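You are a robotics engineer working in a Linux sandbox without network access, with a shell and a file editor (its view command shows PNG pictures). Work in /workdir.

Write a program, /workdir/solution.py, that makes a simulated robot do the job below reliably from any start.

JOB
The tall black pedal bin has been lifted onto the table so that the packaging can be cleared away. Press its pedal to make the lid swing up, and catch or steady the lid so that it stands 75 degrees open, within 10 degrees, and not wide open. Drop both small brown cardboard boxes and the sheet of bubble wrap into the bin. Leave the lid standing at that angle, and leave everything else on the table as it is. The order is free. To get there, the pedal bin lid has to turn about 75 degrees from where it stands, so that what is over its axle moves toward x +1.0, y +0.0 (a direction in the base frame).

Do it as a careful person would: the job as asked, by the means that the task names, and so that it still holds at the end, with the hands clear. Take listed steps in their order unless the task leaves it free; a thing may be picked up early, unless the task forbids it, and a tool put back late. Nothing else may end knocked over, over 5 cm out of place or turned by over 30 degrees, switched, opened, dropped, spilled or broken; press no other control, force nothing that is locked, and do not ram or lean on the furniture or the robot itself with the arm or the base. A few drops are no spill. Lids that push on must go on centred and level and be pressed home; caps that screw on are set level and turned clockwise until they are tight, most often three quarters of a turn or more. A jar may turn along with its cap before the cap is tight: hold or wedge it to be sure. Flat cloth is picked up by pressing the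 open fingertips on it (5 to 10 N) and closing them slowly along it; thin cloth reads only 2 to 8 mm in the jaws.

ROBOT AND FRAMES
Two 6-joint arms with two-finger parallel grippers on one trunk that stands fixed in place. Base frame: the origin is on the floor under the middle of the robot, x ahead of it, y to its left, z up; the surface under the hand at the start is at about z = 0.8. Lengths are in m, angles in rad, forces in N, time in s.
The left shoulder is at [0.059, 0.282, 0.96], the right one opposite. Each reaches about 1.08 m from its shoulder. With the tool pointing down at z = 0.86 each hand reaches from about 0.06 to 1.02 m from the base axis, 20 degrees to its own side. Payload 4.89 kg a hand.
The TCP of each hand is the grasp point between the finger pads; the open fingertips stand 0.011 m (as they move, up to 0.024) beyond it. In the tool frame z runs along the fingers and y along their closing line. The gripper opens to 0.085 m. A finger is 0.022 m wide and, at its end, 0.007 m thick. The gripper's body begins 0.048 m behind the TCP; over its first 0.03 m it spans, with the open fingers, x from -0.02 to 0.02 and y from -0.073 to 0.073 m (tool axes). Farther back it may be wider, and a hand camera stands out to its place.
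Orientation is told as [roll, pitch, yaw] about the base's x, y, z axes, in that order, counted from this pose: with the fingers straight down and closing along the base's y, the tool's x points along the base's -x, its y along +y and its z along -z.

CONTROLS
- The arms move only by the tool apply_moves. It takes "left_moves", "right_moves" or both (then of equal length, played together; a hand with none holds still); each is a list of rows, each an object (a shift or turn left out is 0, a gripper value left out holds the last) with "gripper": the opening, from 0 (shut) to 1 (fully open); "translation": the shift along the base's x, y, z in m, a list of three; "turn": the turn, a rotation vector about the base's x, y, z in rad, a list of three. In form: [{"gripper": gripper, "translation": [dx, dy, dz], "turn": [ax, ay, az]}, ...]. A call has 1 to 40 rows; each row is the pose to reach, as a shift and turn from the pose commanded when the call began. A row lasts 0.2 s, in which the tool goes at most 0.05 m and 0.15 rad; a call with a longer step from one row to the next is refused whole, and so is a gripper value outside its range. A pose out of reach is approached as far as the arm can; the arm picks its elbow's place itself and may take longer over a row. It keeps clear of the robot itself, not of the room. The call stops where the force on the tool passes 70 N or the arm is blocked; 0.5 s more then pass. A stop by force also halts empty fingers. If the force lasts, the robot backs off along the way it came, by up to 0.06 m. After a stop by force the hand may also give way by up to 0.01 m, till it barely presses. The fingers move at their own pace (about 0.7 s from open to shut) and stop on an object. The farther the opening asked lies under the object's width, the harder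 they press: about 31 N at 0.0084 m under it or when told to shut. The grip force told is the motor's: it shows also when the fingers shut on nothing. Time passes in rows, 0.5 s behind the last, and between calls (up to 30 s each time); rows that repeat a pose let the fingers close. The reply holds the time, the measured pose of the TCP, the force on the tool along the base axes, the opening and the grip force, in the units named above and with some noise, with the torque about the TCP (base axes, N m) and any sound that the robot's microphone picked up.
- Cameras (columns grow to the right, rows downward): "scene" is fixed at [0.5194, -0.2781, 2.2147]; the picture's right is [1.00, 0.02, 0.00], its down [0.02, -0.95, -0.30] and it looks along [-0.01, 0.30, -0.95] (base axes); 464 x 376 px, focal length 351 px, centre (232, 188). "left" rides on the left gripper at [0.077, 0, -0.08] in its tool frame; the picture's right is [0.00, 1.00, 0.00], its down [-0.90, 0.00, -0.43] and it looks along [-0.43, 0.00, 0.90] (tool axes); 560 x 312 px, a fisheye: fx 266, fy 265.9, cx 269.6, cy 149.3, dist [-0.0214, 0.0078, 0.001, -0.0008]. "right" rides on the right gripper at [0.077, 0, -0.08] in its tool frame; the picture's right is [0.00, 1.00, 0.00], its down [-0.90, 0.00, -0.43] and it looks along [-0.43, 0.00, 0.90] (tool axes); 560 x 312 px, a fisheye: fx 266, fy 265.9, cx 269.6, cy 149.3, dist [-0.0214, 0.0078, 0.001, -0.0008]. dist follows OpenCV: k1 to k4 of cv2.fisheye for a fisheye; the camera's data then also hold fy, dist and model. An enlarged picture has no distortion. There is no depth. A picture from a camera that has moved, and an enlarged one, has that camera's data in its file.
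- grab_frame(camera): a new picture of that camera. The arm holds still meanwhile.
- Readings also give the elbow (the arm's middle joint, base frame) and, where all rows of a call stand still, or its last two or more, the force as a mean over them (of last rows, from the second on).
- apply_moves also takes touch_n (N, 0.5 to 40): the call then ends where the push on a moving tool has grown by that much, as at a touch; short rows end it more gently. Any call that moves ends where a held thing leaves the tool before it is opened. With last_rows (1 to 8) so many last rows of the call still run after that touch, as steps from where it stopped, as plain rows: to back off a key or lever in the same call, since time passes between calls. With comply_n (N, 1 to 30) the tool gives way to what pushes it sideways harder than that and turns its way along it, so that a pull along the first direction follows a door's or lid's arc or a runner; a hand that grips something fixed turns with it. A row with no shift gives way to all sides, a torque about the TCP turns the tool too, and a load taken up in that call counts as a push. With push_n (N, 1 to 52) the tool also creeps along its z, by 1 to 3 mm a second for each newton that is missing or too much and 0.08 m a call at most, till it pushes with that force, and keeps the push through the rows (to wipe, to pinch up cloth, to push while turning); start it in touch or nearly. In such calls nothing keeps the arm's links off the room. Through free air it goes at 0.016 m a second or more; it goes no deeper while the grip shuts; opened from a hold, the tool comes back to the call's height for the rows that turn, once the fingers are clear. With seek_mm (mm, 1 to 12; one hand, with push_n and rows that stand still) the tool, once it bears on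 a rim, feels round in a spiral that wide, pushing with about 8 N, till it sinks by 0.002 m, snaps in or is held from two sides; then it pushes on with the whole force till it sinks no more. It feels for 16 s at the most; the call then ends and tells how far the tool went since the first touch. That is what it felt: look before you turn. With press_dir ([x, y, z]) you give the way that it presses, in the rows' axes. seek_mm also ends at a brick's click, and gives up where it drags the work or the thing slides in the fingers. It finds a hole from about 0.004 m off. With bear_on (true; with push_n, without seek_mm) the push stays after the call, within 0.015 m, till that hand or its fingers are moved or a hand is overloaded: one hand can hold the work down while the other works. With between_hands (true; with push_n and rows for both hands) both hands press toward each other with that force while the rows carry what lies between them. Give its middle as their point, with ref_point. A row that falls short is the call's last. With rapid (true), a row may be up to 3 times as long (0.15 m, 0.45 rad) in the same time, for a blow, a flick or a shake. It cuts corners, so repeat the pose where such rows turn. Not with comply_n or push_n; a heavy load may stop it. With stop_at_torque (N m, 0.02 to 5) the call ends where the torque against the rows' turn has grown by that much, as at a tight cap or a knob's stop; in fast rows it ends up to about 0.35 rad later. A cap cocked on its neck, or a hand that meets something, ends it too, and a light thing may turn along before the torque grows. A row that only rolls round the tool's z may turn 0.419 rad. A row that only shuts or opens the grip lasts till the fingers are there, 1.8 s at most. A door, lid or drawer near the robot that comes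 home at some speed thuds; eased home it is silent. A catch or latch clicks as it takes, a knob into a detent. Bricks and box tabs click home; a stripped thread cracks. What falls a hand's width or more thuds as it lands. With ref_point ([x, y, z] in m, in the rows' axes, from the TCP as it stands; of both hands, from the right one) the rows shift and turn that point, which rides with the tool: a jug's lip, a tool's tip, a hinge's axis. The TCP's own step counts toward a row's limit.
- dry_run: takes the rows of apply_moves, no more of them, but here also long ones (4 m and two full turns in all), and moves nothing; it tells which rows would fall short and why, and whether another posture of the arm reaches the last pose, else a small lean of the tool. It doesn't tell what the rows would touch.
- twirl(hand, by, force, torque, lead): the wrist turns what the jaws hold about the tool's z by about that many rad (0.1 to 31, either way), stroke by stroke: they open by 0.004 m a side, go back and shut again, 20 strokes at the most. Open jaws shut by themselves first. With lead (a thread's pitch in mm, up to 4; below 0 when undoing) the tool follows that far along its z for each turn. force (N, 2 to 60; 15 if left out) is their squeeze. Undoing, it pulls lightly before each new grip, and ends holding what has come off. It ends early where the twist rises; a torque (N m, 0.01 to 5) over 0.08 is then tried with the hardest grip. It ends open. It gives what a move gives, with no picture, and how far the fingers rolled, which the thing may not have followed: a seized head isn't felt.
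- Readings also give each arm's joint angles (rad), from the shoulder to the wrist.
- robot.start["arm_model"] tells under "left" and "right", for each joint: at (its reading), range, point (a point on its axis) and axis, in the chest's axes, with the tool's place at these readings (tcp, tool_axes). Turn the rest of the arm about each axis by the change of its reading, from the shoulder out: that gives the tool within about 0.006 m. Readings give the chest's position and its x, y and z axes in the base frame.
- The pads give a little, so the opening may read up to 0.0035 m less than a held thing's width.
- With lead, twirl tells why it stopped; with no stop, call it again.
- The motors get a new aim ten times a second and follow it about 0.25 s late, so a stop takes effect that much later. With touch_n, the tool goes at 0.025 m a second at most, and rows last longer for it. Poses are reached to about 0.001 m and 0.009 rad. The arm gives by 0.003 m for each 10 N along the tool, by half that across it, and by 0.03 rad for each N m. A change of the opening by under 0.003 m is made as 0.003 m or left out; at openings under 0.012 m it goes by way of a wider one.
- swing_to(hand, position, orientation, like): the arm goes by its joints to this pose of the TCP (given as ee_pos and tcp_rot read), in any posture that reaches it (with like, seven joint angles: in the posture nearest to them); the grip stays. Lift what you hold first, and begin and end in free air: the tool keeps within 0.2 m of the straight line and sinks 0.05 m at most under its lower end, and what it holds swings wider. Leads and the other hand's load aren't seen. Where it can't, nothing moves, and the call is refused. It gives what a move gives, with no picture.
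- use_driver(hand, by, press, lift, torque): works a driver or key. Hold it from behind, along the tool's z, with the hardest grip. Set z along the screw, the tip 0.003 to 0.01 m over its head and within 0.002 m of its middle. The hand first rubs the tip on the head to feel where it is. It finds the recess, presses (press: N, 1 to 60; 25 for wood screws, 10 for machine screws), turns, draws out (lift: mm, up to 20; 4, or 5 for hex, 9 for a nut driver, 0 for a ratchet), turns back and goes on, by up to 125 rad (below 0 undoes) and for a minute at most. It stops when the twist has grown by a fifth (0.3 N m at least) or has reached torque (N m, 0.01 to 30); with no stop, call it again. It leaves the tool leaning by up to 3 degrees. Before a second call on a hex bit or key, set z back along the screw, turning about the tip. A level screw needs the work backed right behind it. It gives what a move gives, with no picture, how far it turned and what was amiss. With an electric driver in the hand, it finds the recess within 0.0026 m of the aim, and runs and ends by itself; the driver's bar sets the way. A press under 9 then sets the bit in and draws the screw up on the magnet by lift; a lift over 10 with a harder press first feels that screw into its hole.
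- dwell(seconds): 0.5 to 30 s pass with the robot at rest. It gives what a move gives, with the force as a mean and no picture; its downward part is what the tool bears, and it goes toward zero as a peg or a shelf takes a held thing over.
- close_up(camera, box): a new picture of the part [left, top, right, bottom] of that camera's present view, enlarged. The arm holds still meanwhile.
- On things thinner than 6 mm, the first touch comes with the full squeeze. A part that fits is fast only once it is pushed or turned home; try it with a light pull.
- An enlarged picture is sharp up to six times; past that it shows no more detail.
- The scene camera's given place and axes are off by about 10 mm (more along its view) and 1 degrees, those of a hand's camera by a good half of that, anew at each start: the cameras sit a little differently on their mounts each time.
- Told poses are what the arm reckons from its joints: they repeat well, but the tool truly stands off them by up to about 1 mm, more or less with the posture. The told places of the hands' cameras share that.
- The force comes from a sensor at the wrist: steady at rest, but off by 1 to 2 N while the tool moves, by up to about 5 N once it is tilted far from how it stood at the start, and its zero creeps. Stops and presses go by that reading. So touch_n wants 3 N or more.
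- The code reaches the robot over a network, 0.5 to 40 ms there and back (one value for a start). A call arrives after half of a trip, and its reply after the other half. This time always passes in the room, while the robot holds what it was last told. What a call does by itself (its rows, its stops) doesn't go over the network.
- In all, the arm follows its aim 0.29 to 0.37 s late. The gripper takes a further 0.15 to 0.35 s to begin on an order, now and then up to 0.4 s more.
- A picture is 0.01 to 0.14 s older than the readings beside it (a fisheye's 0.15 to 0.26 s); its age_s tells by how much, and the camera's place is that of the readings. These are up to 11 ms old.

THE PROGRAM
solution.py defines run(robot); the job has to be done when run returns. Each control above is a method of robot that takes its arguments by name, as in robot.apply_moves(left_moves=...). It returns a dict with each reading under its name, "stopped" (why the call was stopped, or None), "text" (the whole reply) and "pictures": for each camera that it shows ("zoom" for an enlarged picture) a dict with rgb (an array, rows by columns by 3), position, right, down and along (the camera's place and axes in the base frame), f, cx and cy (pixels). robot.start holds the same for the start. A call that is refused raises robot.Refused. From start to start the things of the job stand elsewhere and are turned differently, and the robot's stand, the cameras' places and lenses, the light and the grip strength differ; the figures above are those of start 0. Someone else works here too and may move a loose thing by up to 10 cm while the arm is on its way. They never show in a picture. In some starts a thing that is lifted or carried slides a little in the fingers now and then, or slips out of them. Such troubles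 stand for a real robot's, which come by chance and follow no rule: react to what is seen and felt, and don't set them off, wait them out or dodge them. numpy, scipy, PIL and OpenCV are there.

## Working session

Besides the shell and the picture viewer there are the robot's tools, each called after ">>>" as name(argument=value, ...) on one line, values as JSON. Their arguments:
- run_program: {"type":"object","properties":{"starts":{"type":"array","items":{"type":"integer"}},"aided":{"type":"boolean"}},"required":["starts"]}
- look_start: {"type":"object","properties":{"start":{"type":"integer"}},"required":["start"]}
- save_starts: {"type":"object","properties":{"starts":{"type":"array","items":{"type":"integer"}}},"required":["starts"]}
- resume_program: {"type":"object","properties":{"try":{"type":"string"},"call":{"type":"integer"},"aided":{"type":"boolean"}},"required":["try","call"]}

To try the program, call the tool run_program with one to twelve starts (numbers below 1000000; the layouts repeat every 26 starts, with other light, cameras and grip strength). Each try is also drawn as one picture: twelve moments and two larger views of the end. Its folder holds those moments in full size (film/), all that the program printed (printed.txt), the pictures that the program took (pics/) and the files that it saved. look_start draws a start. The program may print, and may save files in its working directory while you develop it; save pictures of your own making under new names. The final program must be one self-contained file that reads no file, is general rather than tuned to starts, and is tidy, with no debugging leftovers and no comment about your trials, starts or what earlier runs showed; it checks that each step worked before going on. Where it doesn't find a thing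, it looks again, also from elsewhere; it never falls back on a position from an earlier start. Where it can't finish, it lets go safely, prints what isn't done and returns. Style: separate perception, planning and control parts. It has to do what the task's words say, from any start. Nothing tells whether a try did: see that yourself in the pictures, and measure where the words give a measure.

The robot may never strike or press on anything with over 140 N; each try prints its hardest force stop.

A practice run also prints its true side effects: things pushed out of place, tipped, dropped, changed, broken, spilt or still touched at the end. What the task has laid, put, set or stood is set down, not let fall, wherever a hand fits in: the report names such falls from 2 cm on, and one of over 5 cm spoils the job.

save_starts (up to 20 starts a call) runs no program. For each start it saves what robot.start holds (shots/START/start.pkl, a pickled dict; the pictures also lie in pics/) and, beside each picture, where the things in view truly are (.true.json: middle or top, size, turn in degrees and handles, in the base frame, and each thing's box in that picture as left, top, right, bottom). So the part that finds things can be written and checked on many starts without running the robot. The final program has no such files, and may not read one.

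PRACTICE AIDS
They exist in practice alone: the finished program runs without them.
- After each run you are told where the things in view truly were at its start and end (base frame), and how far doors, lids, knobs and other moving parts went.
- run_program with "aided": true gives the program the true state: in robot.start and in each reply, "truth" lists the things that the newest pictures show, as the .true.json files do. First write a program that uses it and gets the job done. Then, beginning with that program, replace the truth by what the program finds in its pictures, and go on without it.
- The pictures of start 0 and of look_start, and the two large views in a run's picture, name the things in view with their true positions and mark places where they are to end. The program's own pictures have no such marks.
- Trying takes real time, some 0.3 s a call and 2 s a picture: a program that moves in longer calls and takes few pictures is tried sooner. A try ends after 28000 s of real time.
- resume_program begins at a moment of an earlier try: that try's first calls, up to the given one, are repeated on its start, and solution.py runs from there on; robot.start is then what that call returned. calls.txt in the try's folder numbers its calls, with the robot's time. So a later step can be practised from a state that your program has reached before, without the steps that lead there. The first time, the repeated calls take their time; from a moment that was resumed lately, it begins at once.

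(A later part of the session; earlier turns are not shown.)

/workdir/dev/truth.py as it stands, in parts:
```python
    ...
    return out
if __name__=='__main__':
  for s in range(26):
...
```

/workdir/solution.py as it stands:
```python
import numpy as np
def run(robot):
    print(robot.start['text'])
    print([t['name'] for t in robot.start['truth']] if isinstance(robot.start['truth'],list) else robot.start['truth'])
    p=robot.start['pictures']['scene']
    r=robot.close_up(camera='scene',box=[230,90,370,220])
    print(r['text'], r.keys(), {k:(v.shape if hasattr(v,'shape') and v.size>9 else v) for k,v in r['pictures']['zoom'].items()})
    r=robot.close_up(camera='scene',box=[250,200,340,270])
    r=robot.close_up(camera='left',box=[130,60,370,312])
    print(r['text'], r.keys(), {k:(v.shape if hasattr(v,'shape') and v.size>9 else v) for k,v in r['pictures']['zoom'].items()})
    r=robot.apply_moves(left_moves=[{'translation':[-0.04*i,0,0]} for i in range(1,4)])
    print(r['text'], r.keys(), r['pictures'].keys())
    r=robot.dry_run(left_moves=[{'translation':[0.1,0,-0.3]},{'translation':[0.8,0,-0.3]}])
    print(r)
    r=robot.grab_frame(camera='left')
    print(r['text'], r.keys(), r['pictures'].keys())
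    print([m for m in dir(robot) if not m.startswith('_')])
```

>>> run_program(starts=[0], aided=true)

```text
start 0: the program ran to its end; ended at 1 s after 6 calls; force stops 0; side effects: none; picture: runs/003_start0/film.png
truly, at the start (base frame, m): pedal middle [0.58, 0.22, 0.839], turned to -0.0 degrees (shut 0.0, open 6.0); pedal bin lid middle [0.729, 0.22, 1.163], turned to -0.0 degrees (shut 0.0, open 94.0); tamper box middle [0.737, -0.317, 0.834], turned 180.0 degrees; pedal bin middle [0.73, 0.22, 0.972], turned -90.0 degrees; bubble wrap middle [0.694, -0.019, 0.803], its own corners [[0.645, 0.078, 0.809], [0.647, -0.117, 0.809], [0.753, -0.12, 0.803], [0.745, 0.079, 0.803]], 100% lying open; basket box middle [0.308, -0.055, 0.832], turned 59.0 degrees; brew lever middle [0.647, 0.62, 1.048], turned to -0.0 degrees (shut 0.0, open 62.0); tamper cap middle [0.61, -0.43, 0.858], turned -90.0 degrees; espresso cup middle [0.575, 0.41, 0.828], turned 180.0 degrees; tamper box lid middle [0.737, -0.321, 0.868], turned to -0.0 degrees (shut 0.0, open 150.0); coffee tamper middle [0.61, -0.43, 0.831], turned -90.0 degrees
truly, at the end (base frame, m): pedal middle [0.58, 0.22, 0.839], turned to -0.0 degrees (shut 0.0, open 6.0); pedal bin lid middle [0.729, 0.22, 1.163], turned to -0.0 degrees (shut 0.0, open 94.0); tamper box middle [0.737, -0.317, 0.834], turned 180.0 degrees; pedal bin middle [0.73, 0.22, 0.972], turned -90.0 degrees; bubble wrap middle [0.694, -0.019, 0.803], its own corners [[0.645, 0.078, 0.809], [0.647, -0.117, 0.809], [0.753, -0.12, 0.803], [0.745, 0.079, 0.803]], 100% lying open; basket box middle [0.308, -0.055, 0.832], turned 59.0 degrees; tamper cap middle [0.61, -0.43, 0.858], turned -90.0 degrees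; tamper box lid middle [0.737, -0.321, 0.868], turned to -0.0 degrees (shut 0.0, open 150.0); coffee tamper middle [0.61, -0.43, 0.831], turned -90.0 degrees
truly, parts that move: pedal turns from 0 (shut) to 6 (open) degrees: -0 at the start, -0 to -0 on the way, -0 at the end; pedal bin lid turns from 0 (shut) to 94 (open) degrees: -0 at the start, -0 to -0 on the way, -0 at the end; brew lever turns from 0 (shut) to 62 (open) degrees: -0 at the start, -0 to -0 on the way, -0 at the end; tamper box lid turns from 0 (shut) to 150 (open) degrees: -0 at the start, -0 to -0 on the way, -0 at the end
t_wrist_torque', 'left_finger_gap', 'left_finger_force', 'left_joint angles', 'left_elbow', 'right_ee_pos', 'right_tcp_rot', 'right_wrist_force', 'right_wrist_torque', 'right_finger_gap', 'right_finger_force', 'right_joint angles', 'right_elbow', "left joints allow a turn about the tool's z of", 'chest position', 'chest axes', 'truth', 'pictures']) dict_keys([])
{'stopped': None, 'text': 'left hand would fall short: row 2 (row 2: joint 3 at its end (1 is at the shoulder); short by 0.243 m and 0.0 rad; no clear posture reaches the last pose from here)', 'left hand would fall short': 'row 2 (row 2: joint 3 at its end (1 is at the shoulder); short by 0.243 m and 0.0 rad; no clear posture reaches the last pose from here)', 'truth': [{'name': 'pedal', 'centre': [0.58, 0.22, 0.839], 'handles': [[0.577, 0.22, 0.844]], 'moves': 'turns', 'axis': [0.0, -1.0, 0.0], 'pivot': [0.825, 0.22, 0.836], 'now': -0.0, 'shut_open': [0.0, 6.0]}, {'name': 'pedal bin lid', 'centre': [0.729, 0.22, 1.163], 'handles': [[0.593, 0.22, 1.151]], 'moves': 'turns', 'axis': [0.0, 1.0, 0.0], 'pivot': [0.855, 0.22, 1.149], 'now': -0.0, 'shut_open': [0.0, 94.0]}, {'name': 'tamper box', 'centre': [0.737, -0.317,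 0.834], 'size': [0.068, 0.066, 0.068], 'yaw': 180.0, 'tilt': 0, 'foot_top_z': [0.8, 0.868]}, {'name': 'pedal bin', 'centre': [0.73, 0.22, 0.972], 'size': [0.25, 0.25, 0.345], 'yaw': -90.0, 'tilt': 0, 'foot_top_z': [0.8, 1.145]}, {'name': 'bubble wrap', 'centre': [0.694, -0.019, 0.803], 'corners': [[0.753, -0.12, 0.803], [0.745, 0.079, 0.803], [0.645, 0.078, 0.809], [0.647, -0.117, 0.809]], 'top_z': 0.809, 'own_corners': [[0.645, 0.078, 0.809], [0.647, -0.117, 0.809], [0.753, -0.12, 0.803], [0.745, 0.079, 0.803]], 'lies_open': 1.0}, {'name': 'basket box', 'centre': [0.308, -0.055, 0.832], 'size': [0.068, 0.068, 0.064], 'yaw': 59.0, 'tilt': 0, 'foot_top_z': [0.8, 0.864]}, {'name': 'tamper cap', 'centre': [0.61, -0.43, 0.858], 'size': [0.058, 0.057, 0.026], 'yaw': -90.0, 'tilt': 0, 'foot_top_z': [0.845, 0.871]}, {'name': 'tamper box lid', 'centre': [0.737, -0.321, 0.868], 'handles': [[0.737, -0.349, 0.869]], 'moves': 'turns', 'axis': [-1.0, 0.01, 0.0], 'pivot': [0.737, -0.285, 0.869], 'now': -0.0, 'shut_open': [0.0, 150.0]}, {'name': 'coffee tamper', 'centre': [0.61, -0.43, 0.831], 'size': [0.058, 0.058, 0.05], 'yaw': -90.0, 'tilt': 0, 'foot_top_z': [0.806, 0.856]}], 'pictures': {}}
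taken dict_keys(['stopped', 'text', 'taken', 'truth', 'pictures']) dict_keys(['left'])
['Refused', 'start']
```

```bash
cd /workdir; ls -R runs/003_start0; cat runs/003_start0/calls.txt; grep -v "^\[" runs/003_start0/printed.txt | cut -c1-700 | sed -n 18,70p
```

```text
runs/003_start0:
calls.txt
film
film.png
pics
printed.txt
solution.py

runs/003_start0/film:
00_0s.png
01_0s.png
02_0s.png
03_0s.png
04_0s.png
05_0s.png
06_1s.png
07_1s.png
08_1s.png
09_1s.png
10_1s.png
11_1s.png

runs/003_start0/pics:
000_left.json
000_left.png
000_right.json
000_right.png
000_scene.json
000_scene.png
001_zoom.json
001_zoom.png
002_zoom.json
002_zoom.png
003_zoom.json
003_zoom.png
006_left.json
006_left.png
1 0.0 s close_up
2 0.0 s close_up
3 0.1 s close_up
4 1.3 s apply_moves
5 1.3 s dry_run
6 1.3 s grab_frame
chest position: [-0.0001, -0.0, 0.96]
chest axes: [[1.0, 0.0, 0.0], [0.0, 1.0, 0.0], [0.0, 0.0, 1.0]]
2.89 times; it has an f, cx and cy of its own dict_keys(['stopped', 'text', '2.89 times; it has an f, cx and cy of its own', 'truth', 'pictures']) {'position': array([ 0.5194, -0.2781,  2.2147]), 'right': array([0.9998, 0.0191, 0.    ]), 'down': array([ 0.0182, -0.9528, -0.3032]), 'along': array([-0.0058,  0.3031, -0.9529]), 'f': 1015.3, 'cx': 35.3, 'cy': 283.4, 'age_s': 0.093, 'rgb': (376, 464, 3)}
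1.76 times; it has an f, cx and cy of its own dict_keys(['stopped', 'text', '1.76 times; it has an f, cx and cy of its own', 'truth', 'pictures']) {'position': array([0.4356, 0.282 , 1.3106]), 'right': array([-2.4e-03,  1.0e+00,  3.0e-04]), 'down': array([0.9015, 0.0021, 0.4327]), 'along': array([ 0.4327,  0.0013, -0.9015]), 'f': 468.5, 'cx': 332.5, 'cy': 182.9, 'age_s': 0.218, 'rgb': (560, 560, 3)}
time: 1.3
left_ee_pos: [0.3925, 0.2815, 1.2297]
left_tcp_rot: [0.0, -0.004, 0.0]
left_wrist_force: [0.8, 0.6, 0.2]
left_wrist_torque: [-0.09, 0.11, 0.01]
left_finger_gap: 0.0853
left_finger_force: 0.0
left_joint angles: [0.014, -0.342, 0.0, 1.625, 1.288, 1.571, 0.014]
left_elbow: [-0.083, 0.415, 1.36]
right_ee_pos: [0.5132, -0.2819, 1.2292]
right_tcp_rot: [-0.002, 0.0, 0.0]
right_wrist_force: [-0.2, 0.0, 0.3]
right_wrist_torque: [0.03, -0.01, 0.03]
right_finger_gap: 0.0853
right_finger_force: 0.1
right_joint angles: [0.01, -0.066, 0.0, 1.412, 1.346, 1.573, 0.009]
right_elbow: [0.0319, -0.4131, 1.3841]
left joints allow a turn about the tool's z of: [2.967, -2.967]
chest position: [-0.0001, -0.0, 0.96]
chest axes: [[1.0, 0.0001, 0.0], [-0.0001, 1.0, 0.0], [0.0, 0.0, 1.0]] dict_keys(['stopped', 'text', 'time', 'left_ee_pos', 'left_tcp_rot', 'left_wrist_force', 'left_wrist_torque', 'left_finger_gap', 'left_finger_force', 'left_joint angles', 'left_elbow', 'right_ee_pos', 'right_tcp_rot', 'right_wrist_force', 'right_wrist_torque', 'right_finger_gap', 'right_finger_force', 'right_joint angles', 'right_elbow', "left joints allow a turn about the tool's z of", 'chest position', 'chest axes', 'truth', 'pictures']) dict_keys([])
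{'stopped': None, 'text': 'left hand would fall short: row 2 (row 2: joint 3 at its end (1 is at the shoulder); short by 0.243 m and 0.0 rad; no clear posture reaches the last pose from here)', 'left hand would fall short': 'row 2 (row 2: joint 3 at its end (1 is at the shoulder); short by 0.243 m and 0.0 rad; no clear posture reaches the last pose from here)', 'truth': [{'name': 'pedal', 'centre': [0.58, 0.22, 0.839], 'handles': [[0.577, 0.22, 0.844]], 'moves': 'turns', 'axis': [0.0, -1.0, 0.0], 'pivot': [0.825, 0.22, 0.836], 'now': -0.0, 'shut_open': [0.0, 6.0]}, {'name': 'pedal bin lid', 'centre': [0.729, 0.22, 1.163], 'handles': [[0.593, 0.22, 1.151]], 'moves': 'turns', 'axis': [0.0, 1.0
taken dict_keys(['stopped', 'text', 'taken', 'truth', 'pictures']) dict_keys(['left'])
```

```bash
cd /workdir/runs/003_start0; python3 -c "
import cv2,numpy as np
ims=[cv2.imread(f'pics/00{i}_zoom.png') for i in (1,2,3)]
ims=[cv2.resize(i,(int(i.shape[1]*560/i.shape[0]),560)) for i in ims]
cv2.imwrite('/workdir/dev/v.png',np.hstack(ims))
print(cv2.imread('film/00_0s.png').shape,cv2.imread('film.png').shape)"
```

```text
(400, 640, 3) (1000, 1280, 3)
```

View /workdir/dev/v.png

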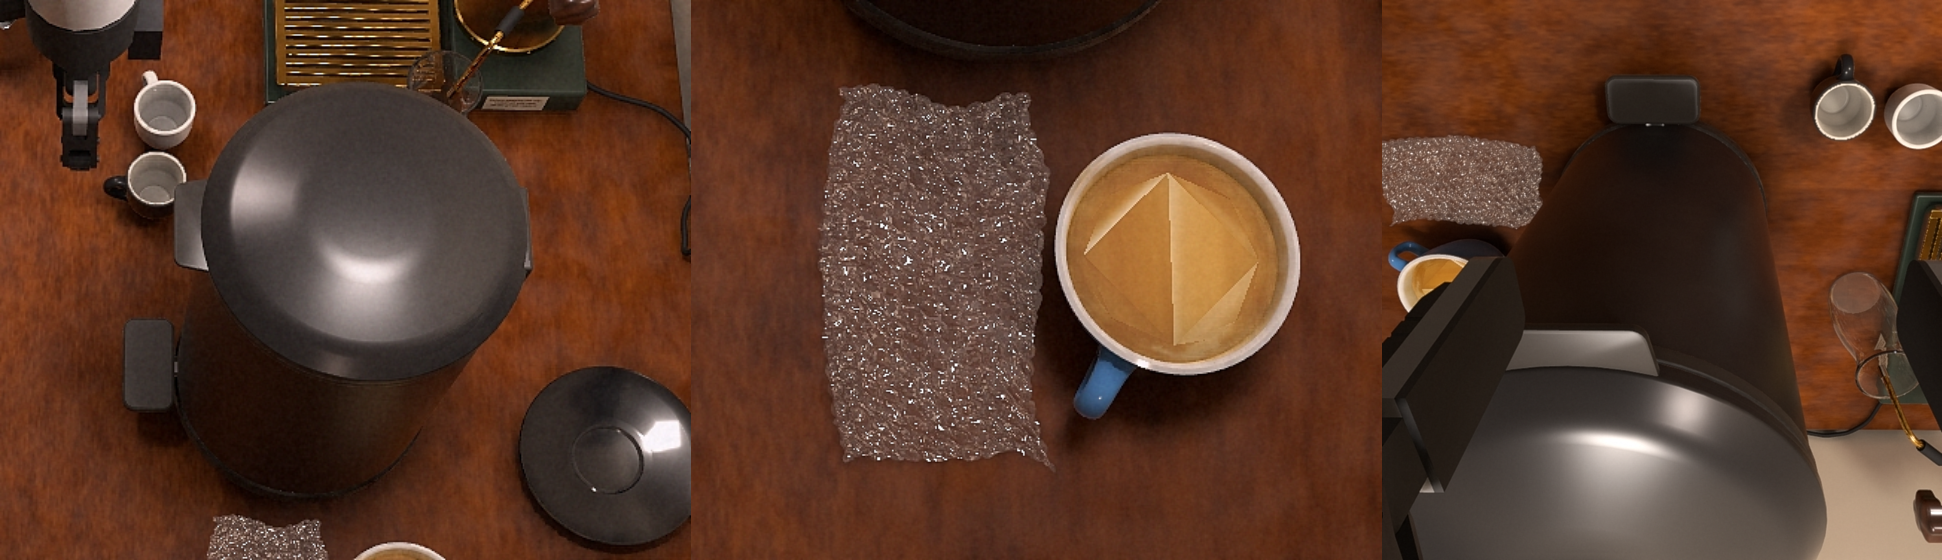

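View /workdir/runs/003_start0/film.png

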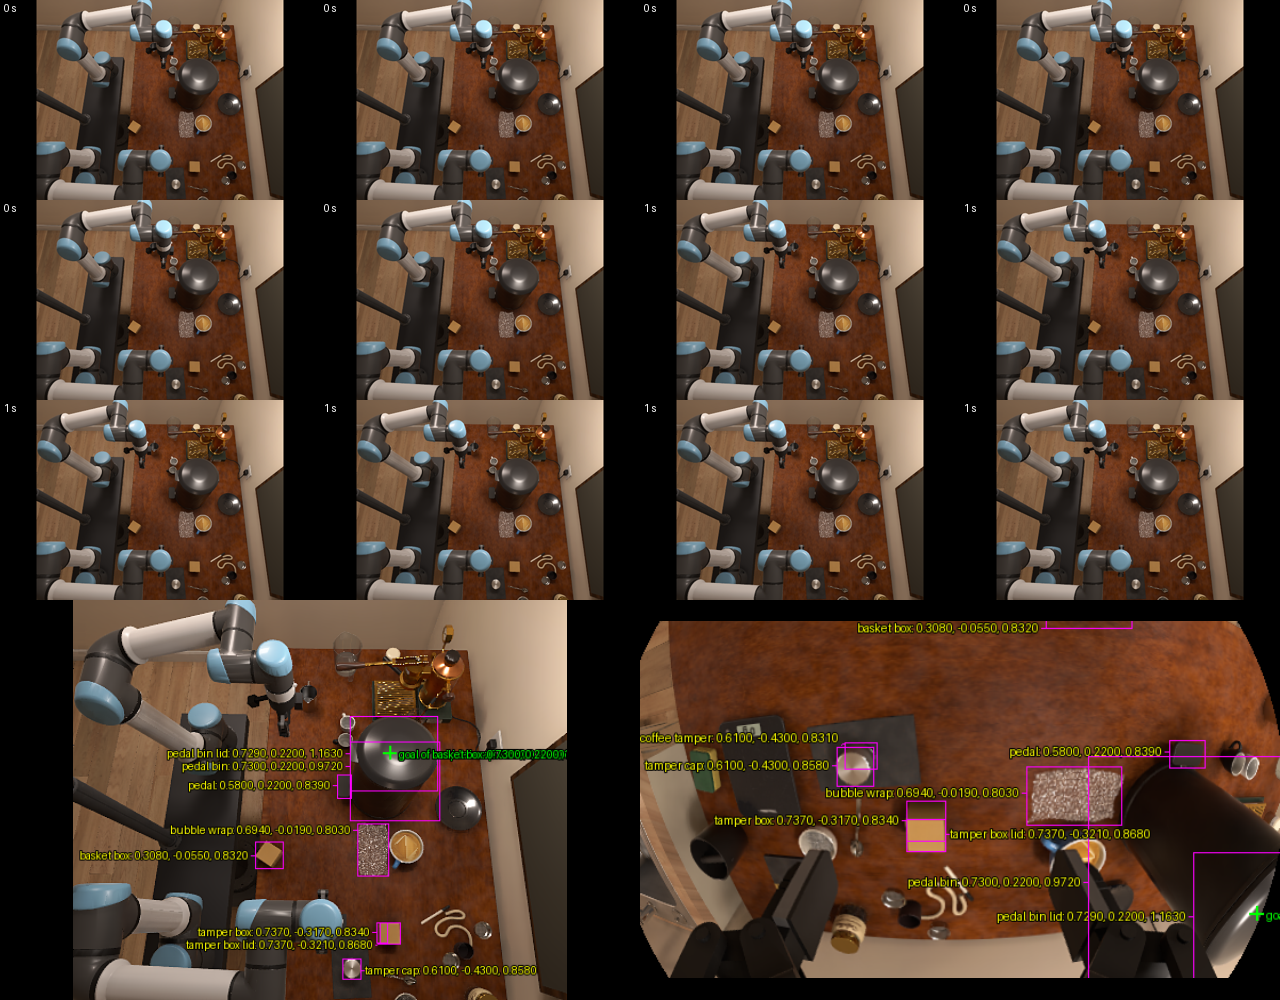

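```bash
cd /workdir; cat > dev/lib0.py <<'E'
import numpy as np
from scipy.spatial.transform import Rotation as Rot
R0=np.diag([-1.,1,-1])
def rot(v): return Rot.from_rotvec(v).as_matrix()
def rv(R): return Rot.from_matrix(R).as_rotvec()
def R_of(rpy): return Rot.from_euler('xyz',rpy).as_matrix()@R0
def rpy_of(R): return Rot.from_matrix(R@R0.T).as_euler('xyz')
class B:
    def __init__(s,robot):
        s.r=robot; s.last=dict(robot.start); s.cmd={}
        for h in('left','right'): s.sync(h)
    def pose(s,h): return np.array(s.last[h+'_ee_pos']),R_of(s.last[h+'_tcp_rot'])
    def sync(s,h): s.cmd[h]=s.pose(h)
    def upd(s,r): s.last.update(r); return r
    def T(s,n):
        for t in s.last['truth']:
            if t['name']==n: return t
        return {}
    def move(s,h,p=None,R=None,g=None,step=0.04,astep=0.12,hold=0,**kw):
        p0,R0_=s.cmd[h]
        p=p0 if p is None else np.array(p,float); R=R0_ if R is None else R
        d=p-p0; w=rv(R@R0_.T)
        n=max(1,int(np.ceil(max(np.linalg.norm(d)/step,np.linalg.norm(w)/astep)-1e-6)))
        k=int(np.ceil(n/(40-hold)))
        m=int(np.ceil(n/k))
        for j in range(k):
            rows=[{'translation':list(d/k*(i+1)/m),'turn':list(w/k*(i+1)/m)} for i in range(m)]
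            rows+= [dict(rows[-1])]*hold
            if g is not None:
                for x in rows: x['gripper']=g
            r=s.upd(s.r.apply_moves(**{h+'_moves':rows},**kw))
            if r['stopped']:
                print('STOP',r['stopped']); s.sync(h); return r
        s.cmd[h]=(p,R)
        return r
    def st(s,h,tag=''):
        l=s.last
        print(tag,'t',l['time'],'p',l[h+'_ee_pos'],'F',l[h+'_wrist_force'],'gap',l[h+'_finger_gap'],'ped',s.T('pedal').get('now'),'lid',s.T('pedal bin lid').get('now'),'bin',s.T('pedal bin').get('centre'),s.T('pedal bin').get('tilt'),[x for x in l['text'].split('\n') if 'sound' in x or 'hear' in x])
E
cat > dev/e1.py <<'E'
def run(robot):
    b=B(robot); h='left'
    ped=np.array(b.T('pedal')['handles'][0])
    R=rot([0,-np.radians(25),0])@R0
    b.move(h,[0.42,ped[1],1.1],R,g=0)
    b.move(h,ped+[-0.03,0,0.07])
    tip=ped+[-0.010,0,0.035]
    b.move(h,tip); b.st(h)
    robot.close_up(camera='scene',box=[200,60,380,220])
    robot.grab_frame(camera='left')
    b.upd(robot.grab_frame(camera='scene'))
    for i in range(1,24):
        b.move(h,tip-[0,0,0.002*i+0.004],hold=2); b.st(h,i)
        if b.last['left_wrist_force'][2]>45: break
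    robot.close_up(camera='scene',box=[200,40,400,220])
    b.upd(robot.grab_frame(camera='scene'))
    p=b.cmd[h][0]
    for i in range(1,15):
        b.move(h,p+[0,0,0.003*i],hold=2); b.st(h,-i)
    for i in range(4):
        b.upd(robot.dwell(seconds=2)); b.st(h)
E
cat dev/lib0.py dev/e1.py > solution.py
```

```text
(no output)
```

>>> run_program(starts=[0], aided=true)

```text
start 0: the program ran to its end; ended at 61 s after 49 calls; force stops 0; side effects: bin pedal is still touched; picture: runs/004_start0/film.png
truly, at the start (base frame, m): pedal middle [0.58, 0.22, 0.839], turned to -0.0 degrees (shut 0.0, open 6.0); pedal bin lid middle [0.729, 0.22, 1.163], turned to -0.0 degrees (shut 0.0, open 94.0); tamper box middle [0.737, -0.317, 0.834], turned 180.0 degrees; pedal bin middle [0.73, 0.22, 0.972], turned -90.0 degrees; bubble wrap middle [0.694, -0.019, 0.803], its own corners [[0.645, 0.078, 0.809], [0.647, -0.117, 0.809], [0.753, -0.12, 0.803], [0.745, 0.079, 0.803]], 100% lying open; basket box middle [0.308, -0.055, 0.832], turned 59.0 degrees; brew lever middle [0.647, 0.62, 1.048], turned to -0.0 degrees (shut 0.0, open 62.0); tamper cap middle [0.61, -0.43, 0.858], turned -90.0 degrees; espresso cup middle [0.575, 0.41, 0.828], turned 180.0 degrees; tamper box lid middle [0.737, -0.321, 0.868], turned to -0.0 degrees (shut 0.0, open 150.0); coffee tamper middle [0.61, -0.43, 0.831], turned -90.0 degrees
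truly, at the end (base frame, m): pedal middle [0.58, 0.22, 0.839], turned to -0.0 degrees (shut 0.0, open 6.0); pedal bin lid middle [0.729, 0.22, 1.163], turned to -0.0 degrees (shut 0.0, open 94.0); tamper box middle [0.737, -0.317, 0.834], turned 180.0 degrees; pedal bin middle [0.73, 0.22, 0.972], turned -90.0 degrees; bubble wrap middle [0.694, -0.019, 0.803], its own corners [[0.645, 0.078, 0.809], [0.647, -0.117, 0.809], [0.753, -0.12, 0.803], [0.745, 0.079, 0.803]], 100% lying open; basket box middle [0.308, -0.055, 0.832], turned 59.0 degrees; espresso cup middle [0.575, 0.41, 0.828], turned 180.0 degrees; espresso cup middle [0.59, 0.5, 0.828], turned 110.0 degrees; latte cup middle [0.806, -0.029, 0.839], turned -90.0 degrees; basket box lid middle [0.304, -0.053, 0.864], turned to -0.0 degrees (shut 0.0, open 150.0); glass carafe middle [0.854, 0.472, 0.871], turned -90.0 degrees; milk pitcher middle [0.43, 0.618, 0.847], turned -90.0 degrees; tamper cap middle [0.61, -0.43, 0.858], turned -90.0 degrees; tamper box lid middle [0.737, -0.321, 0.868], turned to -0.0 degrees (shut 0.0, open 150.0); coffee tamper middle [0.61, -0.43, 0.831], turned -90.0 degrees; brew lever middle [0.647, 0.62, 1.048], turned to -0.0 degrees (shut 0.0, open 62.0)
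truly, parts that move: pedal turns from 0 (shut) to 6 (open) degrees: -0 at the start, -0 to 6.5 on the way, -0 at the end; pedal bin lid turns from 0 (shut) to 94 (open) degrees: -0 at the start, -0 to 68.3 on the way, -0 at the end; brew lever turns from 0 (shut) to 62 (open) degrees: -0 at the start, -0 to -0 on the way, -0 at the end; tamper box lid turns from 0 (shut) to 150 (open) degrees: -0 at the start, -0 to -0 on the way, -0 at the end; basket box lid turns from 0 (shut) to 150 (open) degrees: -0 at the start, -0 to -0 on the way, -0 at the end
 7.7] gap 0.0 ped 6.5 lid 68.2 bin [0.73, 0.22, 0.972] 0 []
20 t 29.6 p [0.5675, 0.2195, 0.8415] F [0.3, 0.5, 12.5] gap 0.0 ped 6.5 lid 68.2 bin [0.73, 0.22, 0.972] 0 []
21 t 30.9 p [0.5675, 0.2195, 0.8414] F [-0.3, 0.8, 17.0] gap 0.0 ped 6.5 lid 68.2 bin [0.73, 0.22, 0.972] 0 []
22 t 32.1 p [0.5674, 0.2194, 0.8414] F [-1.1, 1.2, 21.6] gap 0.0 ped 6.5 lid 68.3 bin [0.73, 0.22, 0.972] 0 []
23 t 33.4 p [0.5674, 0.2194, 0.8413] F [-2.0, 1.4, 26.1] gap 0.0 ped 6.5 lid 68.3 bin [0.73, 0.22, 0.972] 0 []
-1 t 34.6 p [0.5674, 0.2194, 0.8414] F [-0.9, 0.9, 19.6] gap 0.0 ped 6.5 lid 68.3 bin [0.73, 0.22, 0.972] 0 []
-2 t 35.9 p [0.5675, 0.2195, 0.8415] F [0.4, -2.0, 12.9] gap 0.0 ped 6.5 lid 68.2 bin [0.73, 0.22, 0.972] 0 []
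-3 t 37.1 p [0.5676, 0.2194, 0.8416] F [1.5, 0.0, 6.1] gap 0.0 ped 6.5 lid 68.2 bin [0.73, 0.22, 0.972] 0 []
-4 t 38.4 p [0.5671, 0.2194, 0.8416] F [1.6, -0.4, 2.3] gap 0.0 ped 6.5 lid 68.2 bin [0.73, 0.22, 0.972] 0 []
-5 t 39.6 p [0.567, 0.2202, 0.8461] F [-0.9, 0.3, 2.9] gap 0.0 ped 5.5 lid 58.2 bin [0.73, 0.22, 0.972] 0 []
-6 t 40.9 p [0.5666, 0.2203, 0.8492] F [-1.4, -0.1, 4.5] gap 0.0 ped 4.8 lid 50.4 bin [0.73, 0.22, 0.972] 0 []
-7 t 42.1 p [0.5664, 0.2201, 0.8528] F [-1.4, -0.6, 6.0] gap 0.0 ped 4.0 lid 41.9 bin [0.73, 0.22, 0.972] 0 []
-8 t 43.4 p [0.5663, 0.2202, 0.8558] F [-1.0, -0.5, 6.5] gap 0.0 ped 3.3 lid 34.6 bin [0.73, 0.22, 0.972] 0 []
-9 t 44.6 p [0.5662, 0.2202, 0.8593] F [-3.7, 0.0, 7.7] gap 0.0 ped 2.6 lid 26.8 bin [0.73, 0.22, 0.972] 0 []
-10 t 45.9 p [0.5662, 0.2202, 0.863] F [-3.1, -0.1, 8.4] gap 0.0 ped 1.8 lid 18.4 bin [0.73, 0.22, 0.972] 0 []
-11 t 47.1 p [0.5663, 0.2203, 0.8655] F [-3.6, 0.5, 8.7] gap 0.0 ped 1.2 lid 12.1 bin [0.73, 0.22, 0.972] 0 []
-12 t 48.4 p [0.5662, 0.2201, 0.8685] F [-2.8, 0.1, 9.3] gap 0.0 ped 0.5 lid 5.4 bin [0.73, 0.22, 0.972] 0 []
-13 t 49.6 p [0.5662, 0.2201, 0.8708] F [-2.2, -0.2, 6.0] gap 0.0 ped 0.0 lid -0.0 bin [0.73, 0.22, 0.972] 0 ['heard: thud']
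-14 t 50.9 p [0.5665, 0.2201, 0.871] F [0.3, -0.3, -0.5] gap 0.0 ped 0.0 lid -0.0 bin [0.73, 0.22, 0.972] 0 []
 t 53.4 p [0.5665, 0.2201, 0.871] F [0.5, -0.2, -0.6] gap 0.0 ped -0.0 lid -0.0 bin [0.73, 0.22, 0.972] 0 []
 t 55.9 p [0.5665, 0.2201, 0.871] F [0.1, -0.3, -0.7] gap 0.0 ped -0.0 lid -0.0 bin [0.73, 0.22, 0.972] 0 []
 t 58.4 p [0.5665, 0.2201, 0.871] F [0.4, -0.5, -0.6] gap 0.0 ped -0.0 lid -0.0 bin [0.73, 0.22, 0.972] 0 []
 t 60.9 p [0.5665, 0.2201, 0.871] F [0.3, -0.6, -0.6] gap 0.0 ped -0.0 lid -0.0 bin [0.73, 0.22, 0.972] 0 []
```

```bash
cd /workdir; head -21 runs/004_start0/printed.txt | cut -c1-110; ls runs/004_start0/pics; cd runs/004_start0; python3 -c "
import cv2,numpy as np,glob
fs=sorted(glob.glob('pics/*zoom.png'))+sorted(glob.glob('pics/*left.png'))[1:]
ims=[cv2.imread(f) for f in fs]
ims=[cv2.resize(i,(int(i.shape[1]*400/i.shape[0]),400)) for i in ims]
cv2.imwrite('/workdir/dev/v.png',np.hstack(ims))"
```

```text
 t 4.6 p [0.5667, 0.2196, 0.8789] F [-0.3, -0.3, 0.0] gap 0.0 ped -0.0 lid -0.0 bin [0.73, 0.22, 0.972] 0 []
1 t 5.8 p [0.5667, 0.2197, 0.8732] F [0.2, -0.4, -0.6] gap 0.0 ped -0.0 lid -0.0 bin [0.73, 0.22, 0.972] 0 []
2 t 7.1 p [0.5669, 0.2196, 0.8712] F [-0.3, -0.4, -0.2] gap 0.0 ped -0.0 lid -0.0 bin [0.73, 0.22, 0.972] 0 []
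3 t 8.3 p [0.5669, 0.2196, 0.8711] F [-0.3, -0.4, 3.9] gap 0.0 ped 0.0 lid -0.0 bin [0.73, 0.22, 0.972] 0 []
4 t 9.6 p [0.5669, 0.2196, 0.871] F [-1.3, 0.1, 8.7] gap 0.0 ped 0.0 lid -0.0 bin [0.73, 0.22, 0.972] 0 []
5 t 10.9 p [0.5669, 0.2196, 0.8709] F [-2.3, 0.4, 13.3] gap 0.0 ped 0.0 lid 0.1 bin [0.73, 0.22, 0.972] 0 []
6 t 12.1 p [0.5666, 0.2195, 0.8692] F [-2.4, 0.3, 13.1] gap 0.0 ped 0.3 lid 3.5 bin [0.73, 0.22, 0.972] 0 []
7 t 13.4 p [0.5667, 0.2197, 0.8669] F [-2.7, 0.5, 13.0] gap 0.0 ped 0.9 lid 9.0 bin [0.73, 0.22, 0.972] 0 []
8 t 14.6 p [0.5667, 0.2197, 0.8645] F [-2.4, 0.3, 12.8] gap 0.0 ped 1.4 lid 14.7 bin [0.73, 0.22, 0.972] 0 []
9 t 15.9 p [0.5666, 0.2196, 0.8633] F [-2.2, 0.3, 12.6] gap 0.0 ped 1.7 lid 18.0 bin [0.73, 0.22, 0.972] 0 []
10 t 17.1 p [0.5667, 0.2195, 0.8608] F [-2.6, 0.7, 11.4] gap 0.0 ped 2.3 lid 23.7 bin [0.73, 0.22, 0.972] 0 []
11 t 18.4 p [0.5668, 0.2195, 0.8593] F [-2.6, 0.2, 11.4] gap 0.0 ped 2.6 lid 27.4 bin [0.73, 0.22, 0.972] 0 []
12 t 19.6 p [0.5667, 0.2196, 0.856] F [-2.7, 0.1, 10.4] gap 0.0 ped 3.3 lid 34.5 bin [0.73, 0.22, 0.972] 0 []
13 t 20.9 p [0.567, 0.2196, 0.8533] F [-1.7, 0.1, 10.1] gap 0.0 ped 3.9 lid 40.7 bin [0.73, 0.22, 0.972] 0 []
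14 t 22.1 p [0.5671, 0.2194, 0.8517] F [-1.8, 0.2, 9.2] gap 0.0 ped 4.3 lid 44.7 bin [0.73, 0.22, 0.972] 0 ['h
15 t 23.4 p [0.5671, 0.2195, 0.8497] F [-2.2, -0.2, 8.8] gap 0.0 ped 4.7 lid 49.1 bin [0.73, 0.22, 0.972] 0 []
16 t 24.6 p [0.5673, 0.2197, 0.8472] F [-2.1, 0.2, 7.8] gap 0.0 ped 5.3 lid 55.4 bin [0.73, 0.22, 0.972] 0 []
17 t 25.9 p [0.5674, 0.2194, 0.844] F [-1.5, 0.4, 5.9] gap 0.0 ped 6.0 lid 62.6 bin [0.73, 0.22, 0.972] 0 []
18 t 27.1 p [0.5675, 0.2195, 0.8418] F [2.0, -2.5, 5.4] gap 0.0 ped 6.4 lid 67.7 bin [0.73, 0.22, 0.972] 0 []
19 t 28.4 p [0.5675, 0.2195, 0.8416] F [1.3, -0.2, 7.7] gap 0.0 ped 6.5 lid 68.2 bin [0.73, 0.22, 0.972] 0 []
20 t 29.6 p [0.5675, 0.2195, 0.8415] F [0.3, 0.5, 12.5] gap 0.0 ped 6.5 lid 68.2 bin [0.73, 0.22, 0.972] 0 []
000_left.json
000_left.png
000_right.json
000_right.png
000_scene.json
000_scene.png
004_zoom.json
004_zoom.png
005_left.json
005_left.png
006_scene.json
006_scene.png
035_zoom.json
035_zoom.png
036_scene.json
036_scene.png
```

View /workdir/dev/v.png

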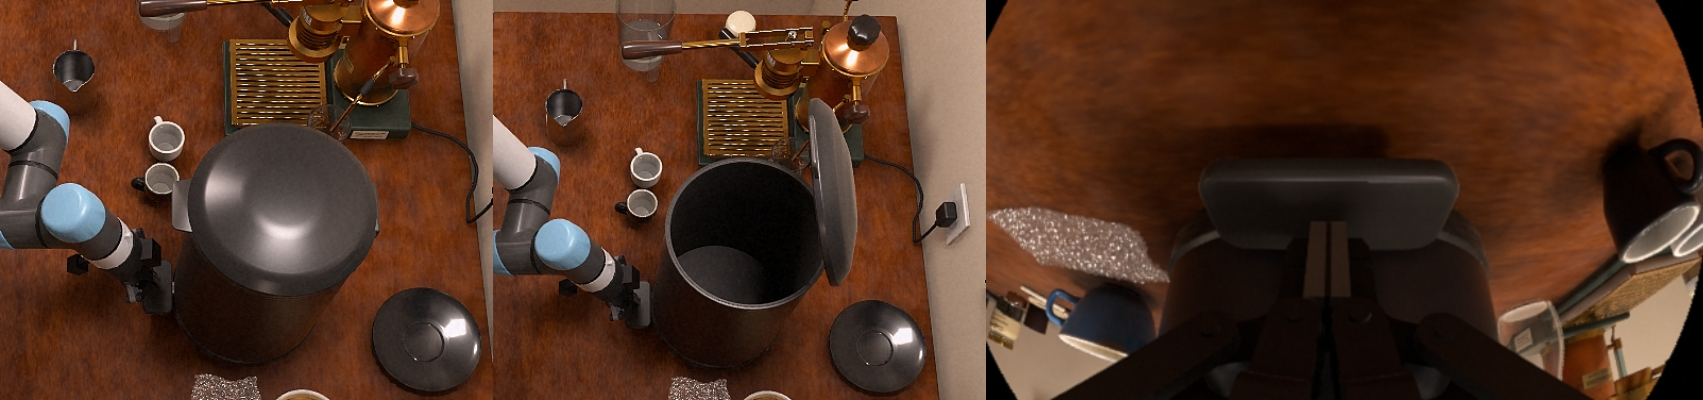

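```bash
cd /workdir; grep -n "heard" runs/004_start0/printed.txt | cut -c1-200; cat > dev/e2.py <<'E'
def frame(z,xhint):
    z=np.array(z,float); z/=np.linalg.norm(z); x=np.array(xhint,float); x=x-z*(x@z); x/=np.linalg.norm(x)
    return np.c_[x,np.cross(z,x),z]
def run(robot):
    b=B(robot); h='left'
    ped=np.array(b.T('pedal')['handles'][0])
    R=rot([0,-np.radians(25),0])@R0
    b.move(h,[0.42,ped[1],1.1],R,g=0)
    b.move(h,ped+[-0.03,0,0.07])
    tip=ped+[-0.010,0,0.035]
    b.move(h,tip)
    b.move(h,tip-[0,0,0.043],step=0.003,hold=2); b.st(h)
    b.upd(robot.grab_frame(camera='scene'))
    piv=np.array(b.T('pedal bin lid')['pivot'])
    def P(a,r,off=0):
        a=np.radians(a); return piv+r*np.array([-np.cos(a),0,np.sin(a)])+off*np.array([np.sin(a),0,np.cos(a)])
    Rr=frame([0.8,0.45,-0.3],[0,0,-1])
    z=Rr[:,2]
    b.move('right',[0.55,-0.1,1.36],Rr,g=0)
    b.move('right',P(68,0.2,-0.08)-0.024*z); b.st('right')
    robot.grab_frame(camera='right')
    for o in np.arange(-0.03,0.03,0.005):
        b.move('right',P(68.2,0.2,o)-0.024*z,step=0.003); b.st('right',round(o,3))
        if b.T('pedal bin lid')['now']>69: break
    o0=o-np.radians(b.T('pedal bin lid')['now']-68.2)*0.2
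    print('underside offset',o0)
    for a in (70,72,74,76,78,80,82,84,87):
        b.move('right',P(a-3,0.2,o0)-0.024*z,step=0.003)
        b.move('right',P(a,0.2,o0)-0.024*z,step=0.002); l=[b.T('pedal bin lid')['now']]
        b.move('right',P(a-12,0.2,o0)-0.024*z,step=0.006); l.append(b.T('pedal bin lid')['now'])
        for s in (2,8,20):
            b.upd(robot.dwell(seconds=s)); l.append(b.T('pedal bin lid')['now'])
        print('ANGLE',a,l)
    robot.close_up(camera='scene',box=[200,40,400,220])
E
cat dev/lib0.py dev/e2.py > solution.py
```

```text
15:14 t 22.1 p [0.5671, 0.2194, 0.8517] F [-1.8, 0.2, 9.2] gap 0.0 ped 4.3 lid 44.7 bin [0.73, 0.22, 0.972] 0 ['heard: click']
37:-13 t 49.6 p [0.5662, 0.2201, 0.8708] F [-2.2, -0.2, 6.0] gap 0.0 ped 0.0 lid -0.0 bin [0.73, 0.22, 0.972] 0 ['heard: thud']
```

>>> run_program(starts=[0], aided=true)

```text
start 0: the program ran to its end; ended at 372 s after 69 calls; force stops 0; side effects: bin pedal is still touched; picture: runs/005_start0/film.png
truly, at the start (base frame, m): pedal middle [0.58, 0.22, 0.839], turned to -0.0 degrees (shut 0.0, open 6.0); pedal bin lid middle [0.729, 0.22, 1.163], turned to -0.0 degrees (shut 0.0, open 94.0); tamper box middle [0.737, -0.317, 0.834], turned 180.0 degrees; pedal bin middle [0.73, 0.22, 0.972], turned -90.0 degrees; bubble wrap middle [0.694, -0.019, 0.803], its own corners [[0.645, 0.078, 0.809], [0.647, -0.117, 0.809], [0.753, -0.12, 0.803], [0.745, 0.079, 0.803]], 100% lying open; basket box middle [0.308, -0.055, 0.832], turned 59.0 degrees; brew lever middle [0.647, 0.62, 1.048], turned to -0.0 degrees (shut 0.0, open 62.0); tamper cap middle [0.61, -0.43, 0.858], turned -90.0 degrees; espresso cup middle [0.575, 0.41, 0.828], turned 180.0 degrees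; tamper box lid middle [0.737, -0.321, 0.868], turned to -0.0 degrees (shut 0.0, open 150.0); coffee tamper middle [0.61, -0.43, 0.831], turned -90.0 degrees
truly, at the end (base frame, m): pedal middle [0.581, 0.22, 0.811], turned to 6.5 degrees (shut 0.0, open 6.0); pedal bin lid middle [0.862, 0.22, 1.276], turned to 86.9 degrees (shut 0.0, open 94.0); tamper box middle [0.737, -0.317, 0.834], turned 180.0 degrees; pedal bin middle [0.73, 0.22, 0.972], turned -90.0 degrees; bubble wrap middle [0.694, -0.019, 0.803], its own corners [[0.645, 0.078, 0.809], [0.647, -0.117, 0.809], [0.753, -0.12, 0.803], [0.745, 0.079, 0.803]], 100% lying open; basket box middle [0.308, -0.055, 0.832], turned 59.0 degrees; espresso cup middle [0.575, 0.41, 0.828], turned 180.0 degrees; espresso cup middle [0.59, 0.5, 0.828], turned 110.0 degrees; latte cup middle [0.806, -0.029, 0.839], turned -90.0 degrees; basket box lid middle [0.304, -0.053, 0.864], turned to -0.0 degrees (shut 0.0, open 150.0); glass carafe middle [0.854, 0.472, 0.871], turned -90.0 degrees; milk pitcher middle [0.43, 0.618, 0.847], turned -90.0 degrees
truly, parts that move: pedal turns from 0 (shut) to 6 (open) degrees: -0 at the start, -0 to 6.5 on the way, 6.5 at the end; pedal bin lid turns from 0 (shut) to 94 (open) degrees: -0 at the start, -0 to 86.9 on the way, 86.9 at the end; brew lever turns from 0 (shut) to 62 (open) degrees: -0 at the start, -0 to -0 on the way, -0 at the end; tamper box lid turns from 0 (shut) to 150 (open) degrees: -0 at the start, -0 to -0 on the way, -0 at the end; basket box lid turns from 0 (shut) to 150 (open) degrees: -0 at the start, -0 to -0 on the way, -0 at the end
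 t 8.6 p [0.5675, 0.2196, 0.8413] F [1.1, 0.0, 11.6] gap 0.0 ped 6.5 lid 68.2 bin [0.73, 0.22, 0.972] 0 ['heard: click']
 t 15.0 p [0.6865, 0.2087, 1.3118] F [-3.9, 1.3, 0.5] gap 0.0 ped 6.5 lid 68.2 bin [0.73, 0.22, 0.972] 0 []
-0.03 t 19.1 p [0.7333, 0.2085, 1.3307] F [-3.8, 1.5, 0.6] gap 0.0 ped 6.5 lid 68.2 bin [0.73, 0.22, 0.972] 0 []
-0.025 t 20.2 p [0.7378, 0.2085, 1.3325] F [-3.9, 1.4, 0.5] gap 0.0 ped 6.5 lid 68.2 bin [0.73, 0.22, 0.972] 0 []
-0.02 t 21.4 p [0.7423, 0.2084, 1.3343] F [-3.6, 1.5, 0.2] gap 0.0 ped 6.5 lid 68.2 bin [0.73, 0.22, 0.972] 0 []
-0.015 t 22.4 p [0.7468, 0.2082, 1.3367] F [-3.9, 1.6, -0.2] gap 0.0 ped 6.5 lid 68.2 bin [0.73, 0.22, 0.972] 0 []
-0.01 t 23.5 p [0.7513, 0.2082, 1.3379] F [-3.9, 1.6, 0.0] gap 0.0 ped 6.5 lid 68.3 bin [0.73, 0.22, 0.972] 0 []
-0.005 t 24.5 p [0.756, 0.2084, 1.3398] F [-4.2, 1.6, -0.2] gap 0.0 ped 6.5 lid 69.6 bin [0.73, 0.22, 0.972] 0 []
underside offset -0.009886921905584087
ANGLE 70 [70.3, 68.2, 68.2, 68.2, 68.2]
ANGLE 72 [72.1, 68.2, 68.2, 68.2, 68.2]
ANGLE 74 [73.8, 68.2, 68.2, 68.2, 68.2]
ANGLE 76 [75.9, 75.8, 75.6, 68.2, 68.2]
ANGLE 78 [77.7, 77.6, 77.5, 77.1, 76.2]
ANGLE 80 [79.7, 79.7, 79.6, 79.4, 78.8]
ANGLE 82 [81.5, 81.5, 81.5, 81.3, 81.0]
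ANGLE 84 [83.4, 83.4, 83.4, 83.4, 83.4]
ANGLE 87 [86.2, 86.2, 86.3, 86.5, 86.9]
```

```bash
cd /workdir; cat > dev/e3.py <<'E'
def frame(z,xhint):
    z=np.array(z,float); z/=np.linalg.norm(z); x=np.array(xhint,float); x=x-z*(x@z); x/=np.linalg.norm(x)
    return np.c_[x,np.cross(z,x),z]
def run(robot):
    b=B(robot); h='left'
    T0={t['name']:t for t in robot.start['truth']}
    ped=np.array(b.T('pedal')['handles'][0])
    R=rot([0,-np.radians(25),0])@R0
    b.move(h,[0.42,ped[1],1.1],R,g=0)
    b.move(h,ped+[-0.03,0,0.07])
    tip=ped+[-0.010,0,0.035]
    b.move(h,tip)
    b.move(h,tip-[0,0,0.043],step=0.003,hold=2); b.st(h)
    b.upd(robot.grab_frame(camera='scene'))
    piv=np.array(b.T('pedal bin lid')['pivot'])
    def P(a,r,off=0):
        a=np.radians(a); return piv+r*np.array([-np.cos(a),0,np.sin(a)])+off*np.array([np.sin(a),0,np.cos(a)])
    Rr=frame([0.8,0.45,-0.3],[0,0,-1])
    z=Rr[:,2]
    b.move('right',[0.55,-0.1,1.36],Rr,g=0)
    b.move('right',P(68,0.2,-0.03)-0.024*z); b.st('right')
    b.move('right',P(82.5,0.2,-0.01)-0.024*z,step=0.003); b.st('right')
    b.move(h,tip+[0,0,0.01],step=0.005); b.st(h)
    b.move('right',P(60,0.2,-0.01)-0.024*z,step=0.02); b.st('right')
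    b.move(h,[0.42,ped[1],1.1]); b.move(h,[0.3,0.45,1.25],R0); b.st(h)
    h='right'
    b.move(h,[0.5,-0.1,1.3],R0,g=1)
    c=np.array(T0['pedal bin']['centre'])
    def drop(name):
        p=b.cmd[h][0].copy(); p[2]=1.3; b.move(h,p,step=0.03); b.st(h,'lifted')
        robot.grab_frame(camera='right')
        robot.close_up(camera='scene',box=[180,100,400,340])
        b.move(h,[c[0]-0.025,c[1],1.3],rot([0,0,0.8])@R0)
        b.move(h,[c[0]-0.025,c[1],1.13]);b.st(h,'in')
        robot.grab_frame(camera='right')
        robot.close_up(camera='scene',box=[200,40,400,220])
        b.move(h,g=1,hold=4); b.st(h,'rel')
        b.move(h,[c[0]-0.025,c[1],1.3])
        robot.grab_frame(camera='right')
        b.move(h,[0.55,-0.1,1.3],R0)
        b.upd(robot.grab_frame(camera='scene')); print(b.T(name))
    for n in ('tamper box','basket box'):
        t=T0[n]; yaw=np.radians((t['yaw']+45)%90-45); p=np.array(t['centre'])
        b.move(h,[p[0],p[1],1.05],rot([0,0,yaw])@R0)
        b.move(h,[p[0],p[1],0.95])
        robot.grab_frame(camera='right')
        b.move(h,[p[0],p[1],0.835],step=0.02)
        robot.grab_frame(camera='right')
        b.move(h,g=0.6,hold=4); b.st(h,'grip'); print(b.last['right_finger_force'])
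        drop(n)
    p=np.array(T0['bubble wrap']['centre'])+[-0.01,0,0]
    b.move(h,[p[0],p[1],0.95],R0)
    robot.grab_frame(camera='right')
    b.move(h,[p[0],p[1],0.83],step=0.02)
    b.move(h,[p[0],p[1],0.80],step=0.003,touch_n=5); b.st(h,'touch')
    robot.grab_frame(camera='right')
    r=b.upd(robot.apply_moves(right_moves=[{'gripper':max(0,1-i/12)} for i in range(1,18)],push_n=7)); b.sync(h); b.st(h,'pinch'); print(r['text'])
    robot.grab_frame(camera='right')
    drop('bubble wrap')
    robot.close_up(camera='scene',box=[200,40,400,220])
E
cat dev/lib0.py dev/e3.py > solution.py
cat > dev/sheet.py <<'E'
import sys,cv2,numpy as np,glob,os
def sheet(fs,out='/workdir/dev/v.png',H=300,W=1800):
    rows=[];cur=[];w=0
    for f in fs:
        i=cv2.imread(f); i=cv2.resize(i,(int(i.shape[1]*H/i.shape[0]),H),interpolation=cv2.INTER_AREA)
        cv2.putText(i,os.path.basename(f)[:-4],(3,15),0,0.5,(0,255,255),1)
        if w+i.shape[1]>W: rows.append(cur);cur=[];w=0
        cur.append(i);w+=i.shape[1]
    rows.append(cur)
    rows=[np.hstack(r) for r in rows]; W=max(r.shape[1] for r in rows)
    cv2.imwrite(out,np.vstack([np.pad(r,((0,0),(0,W-r.shape[1]),(0,0))) for r in rows]))
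if __name__=='__main__':
    H=int(sys.argv[1]); sheet(sys.argv[2:],H=H)
E
```

```text
(no output)
```

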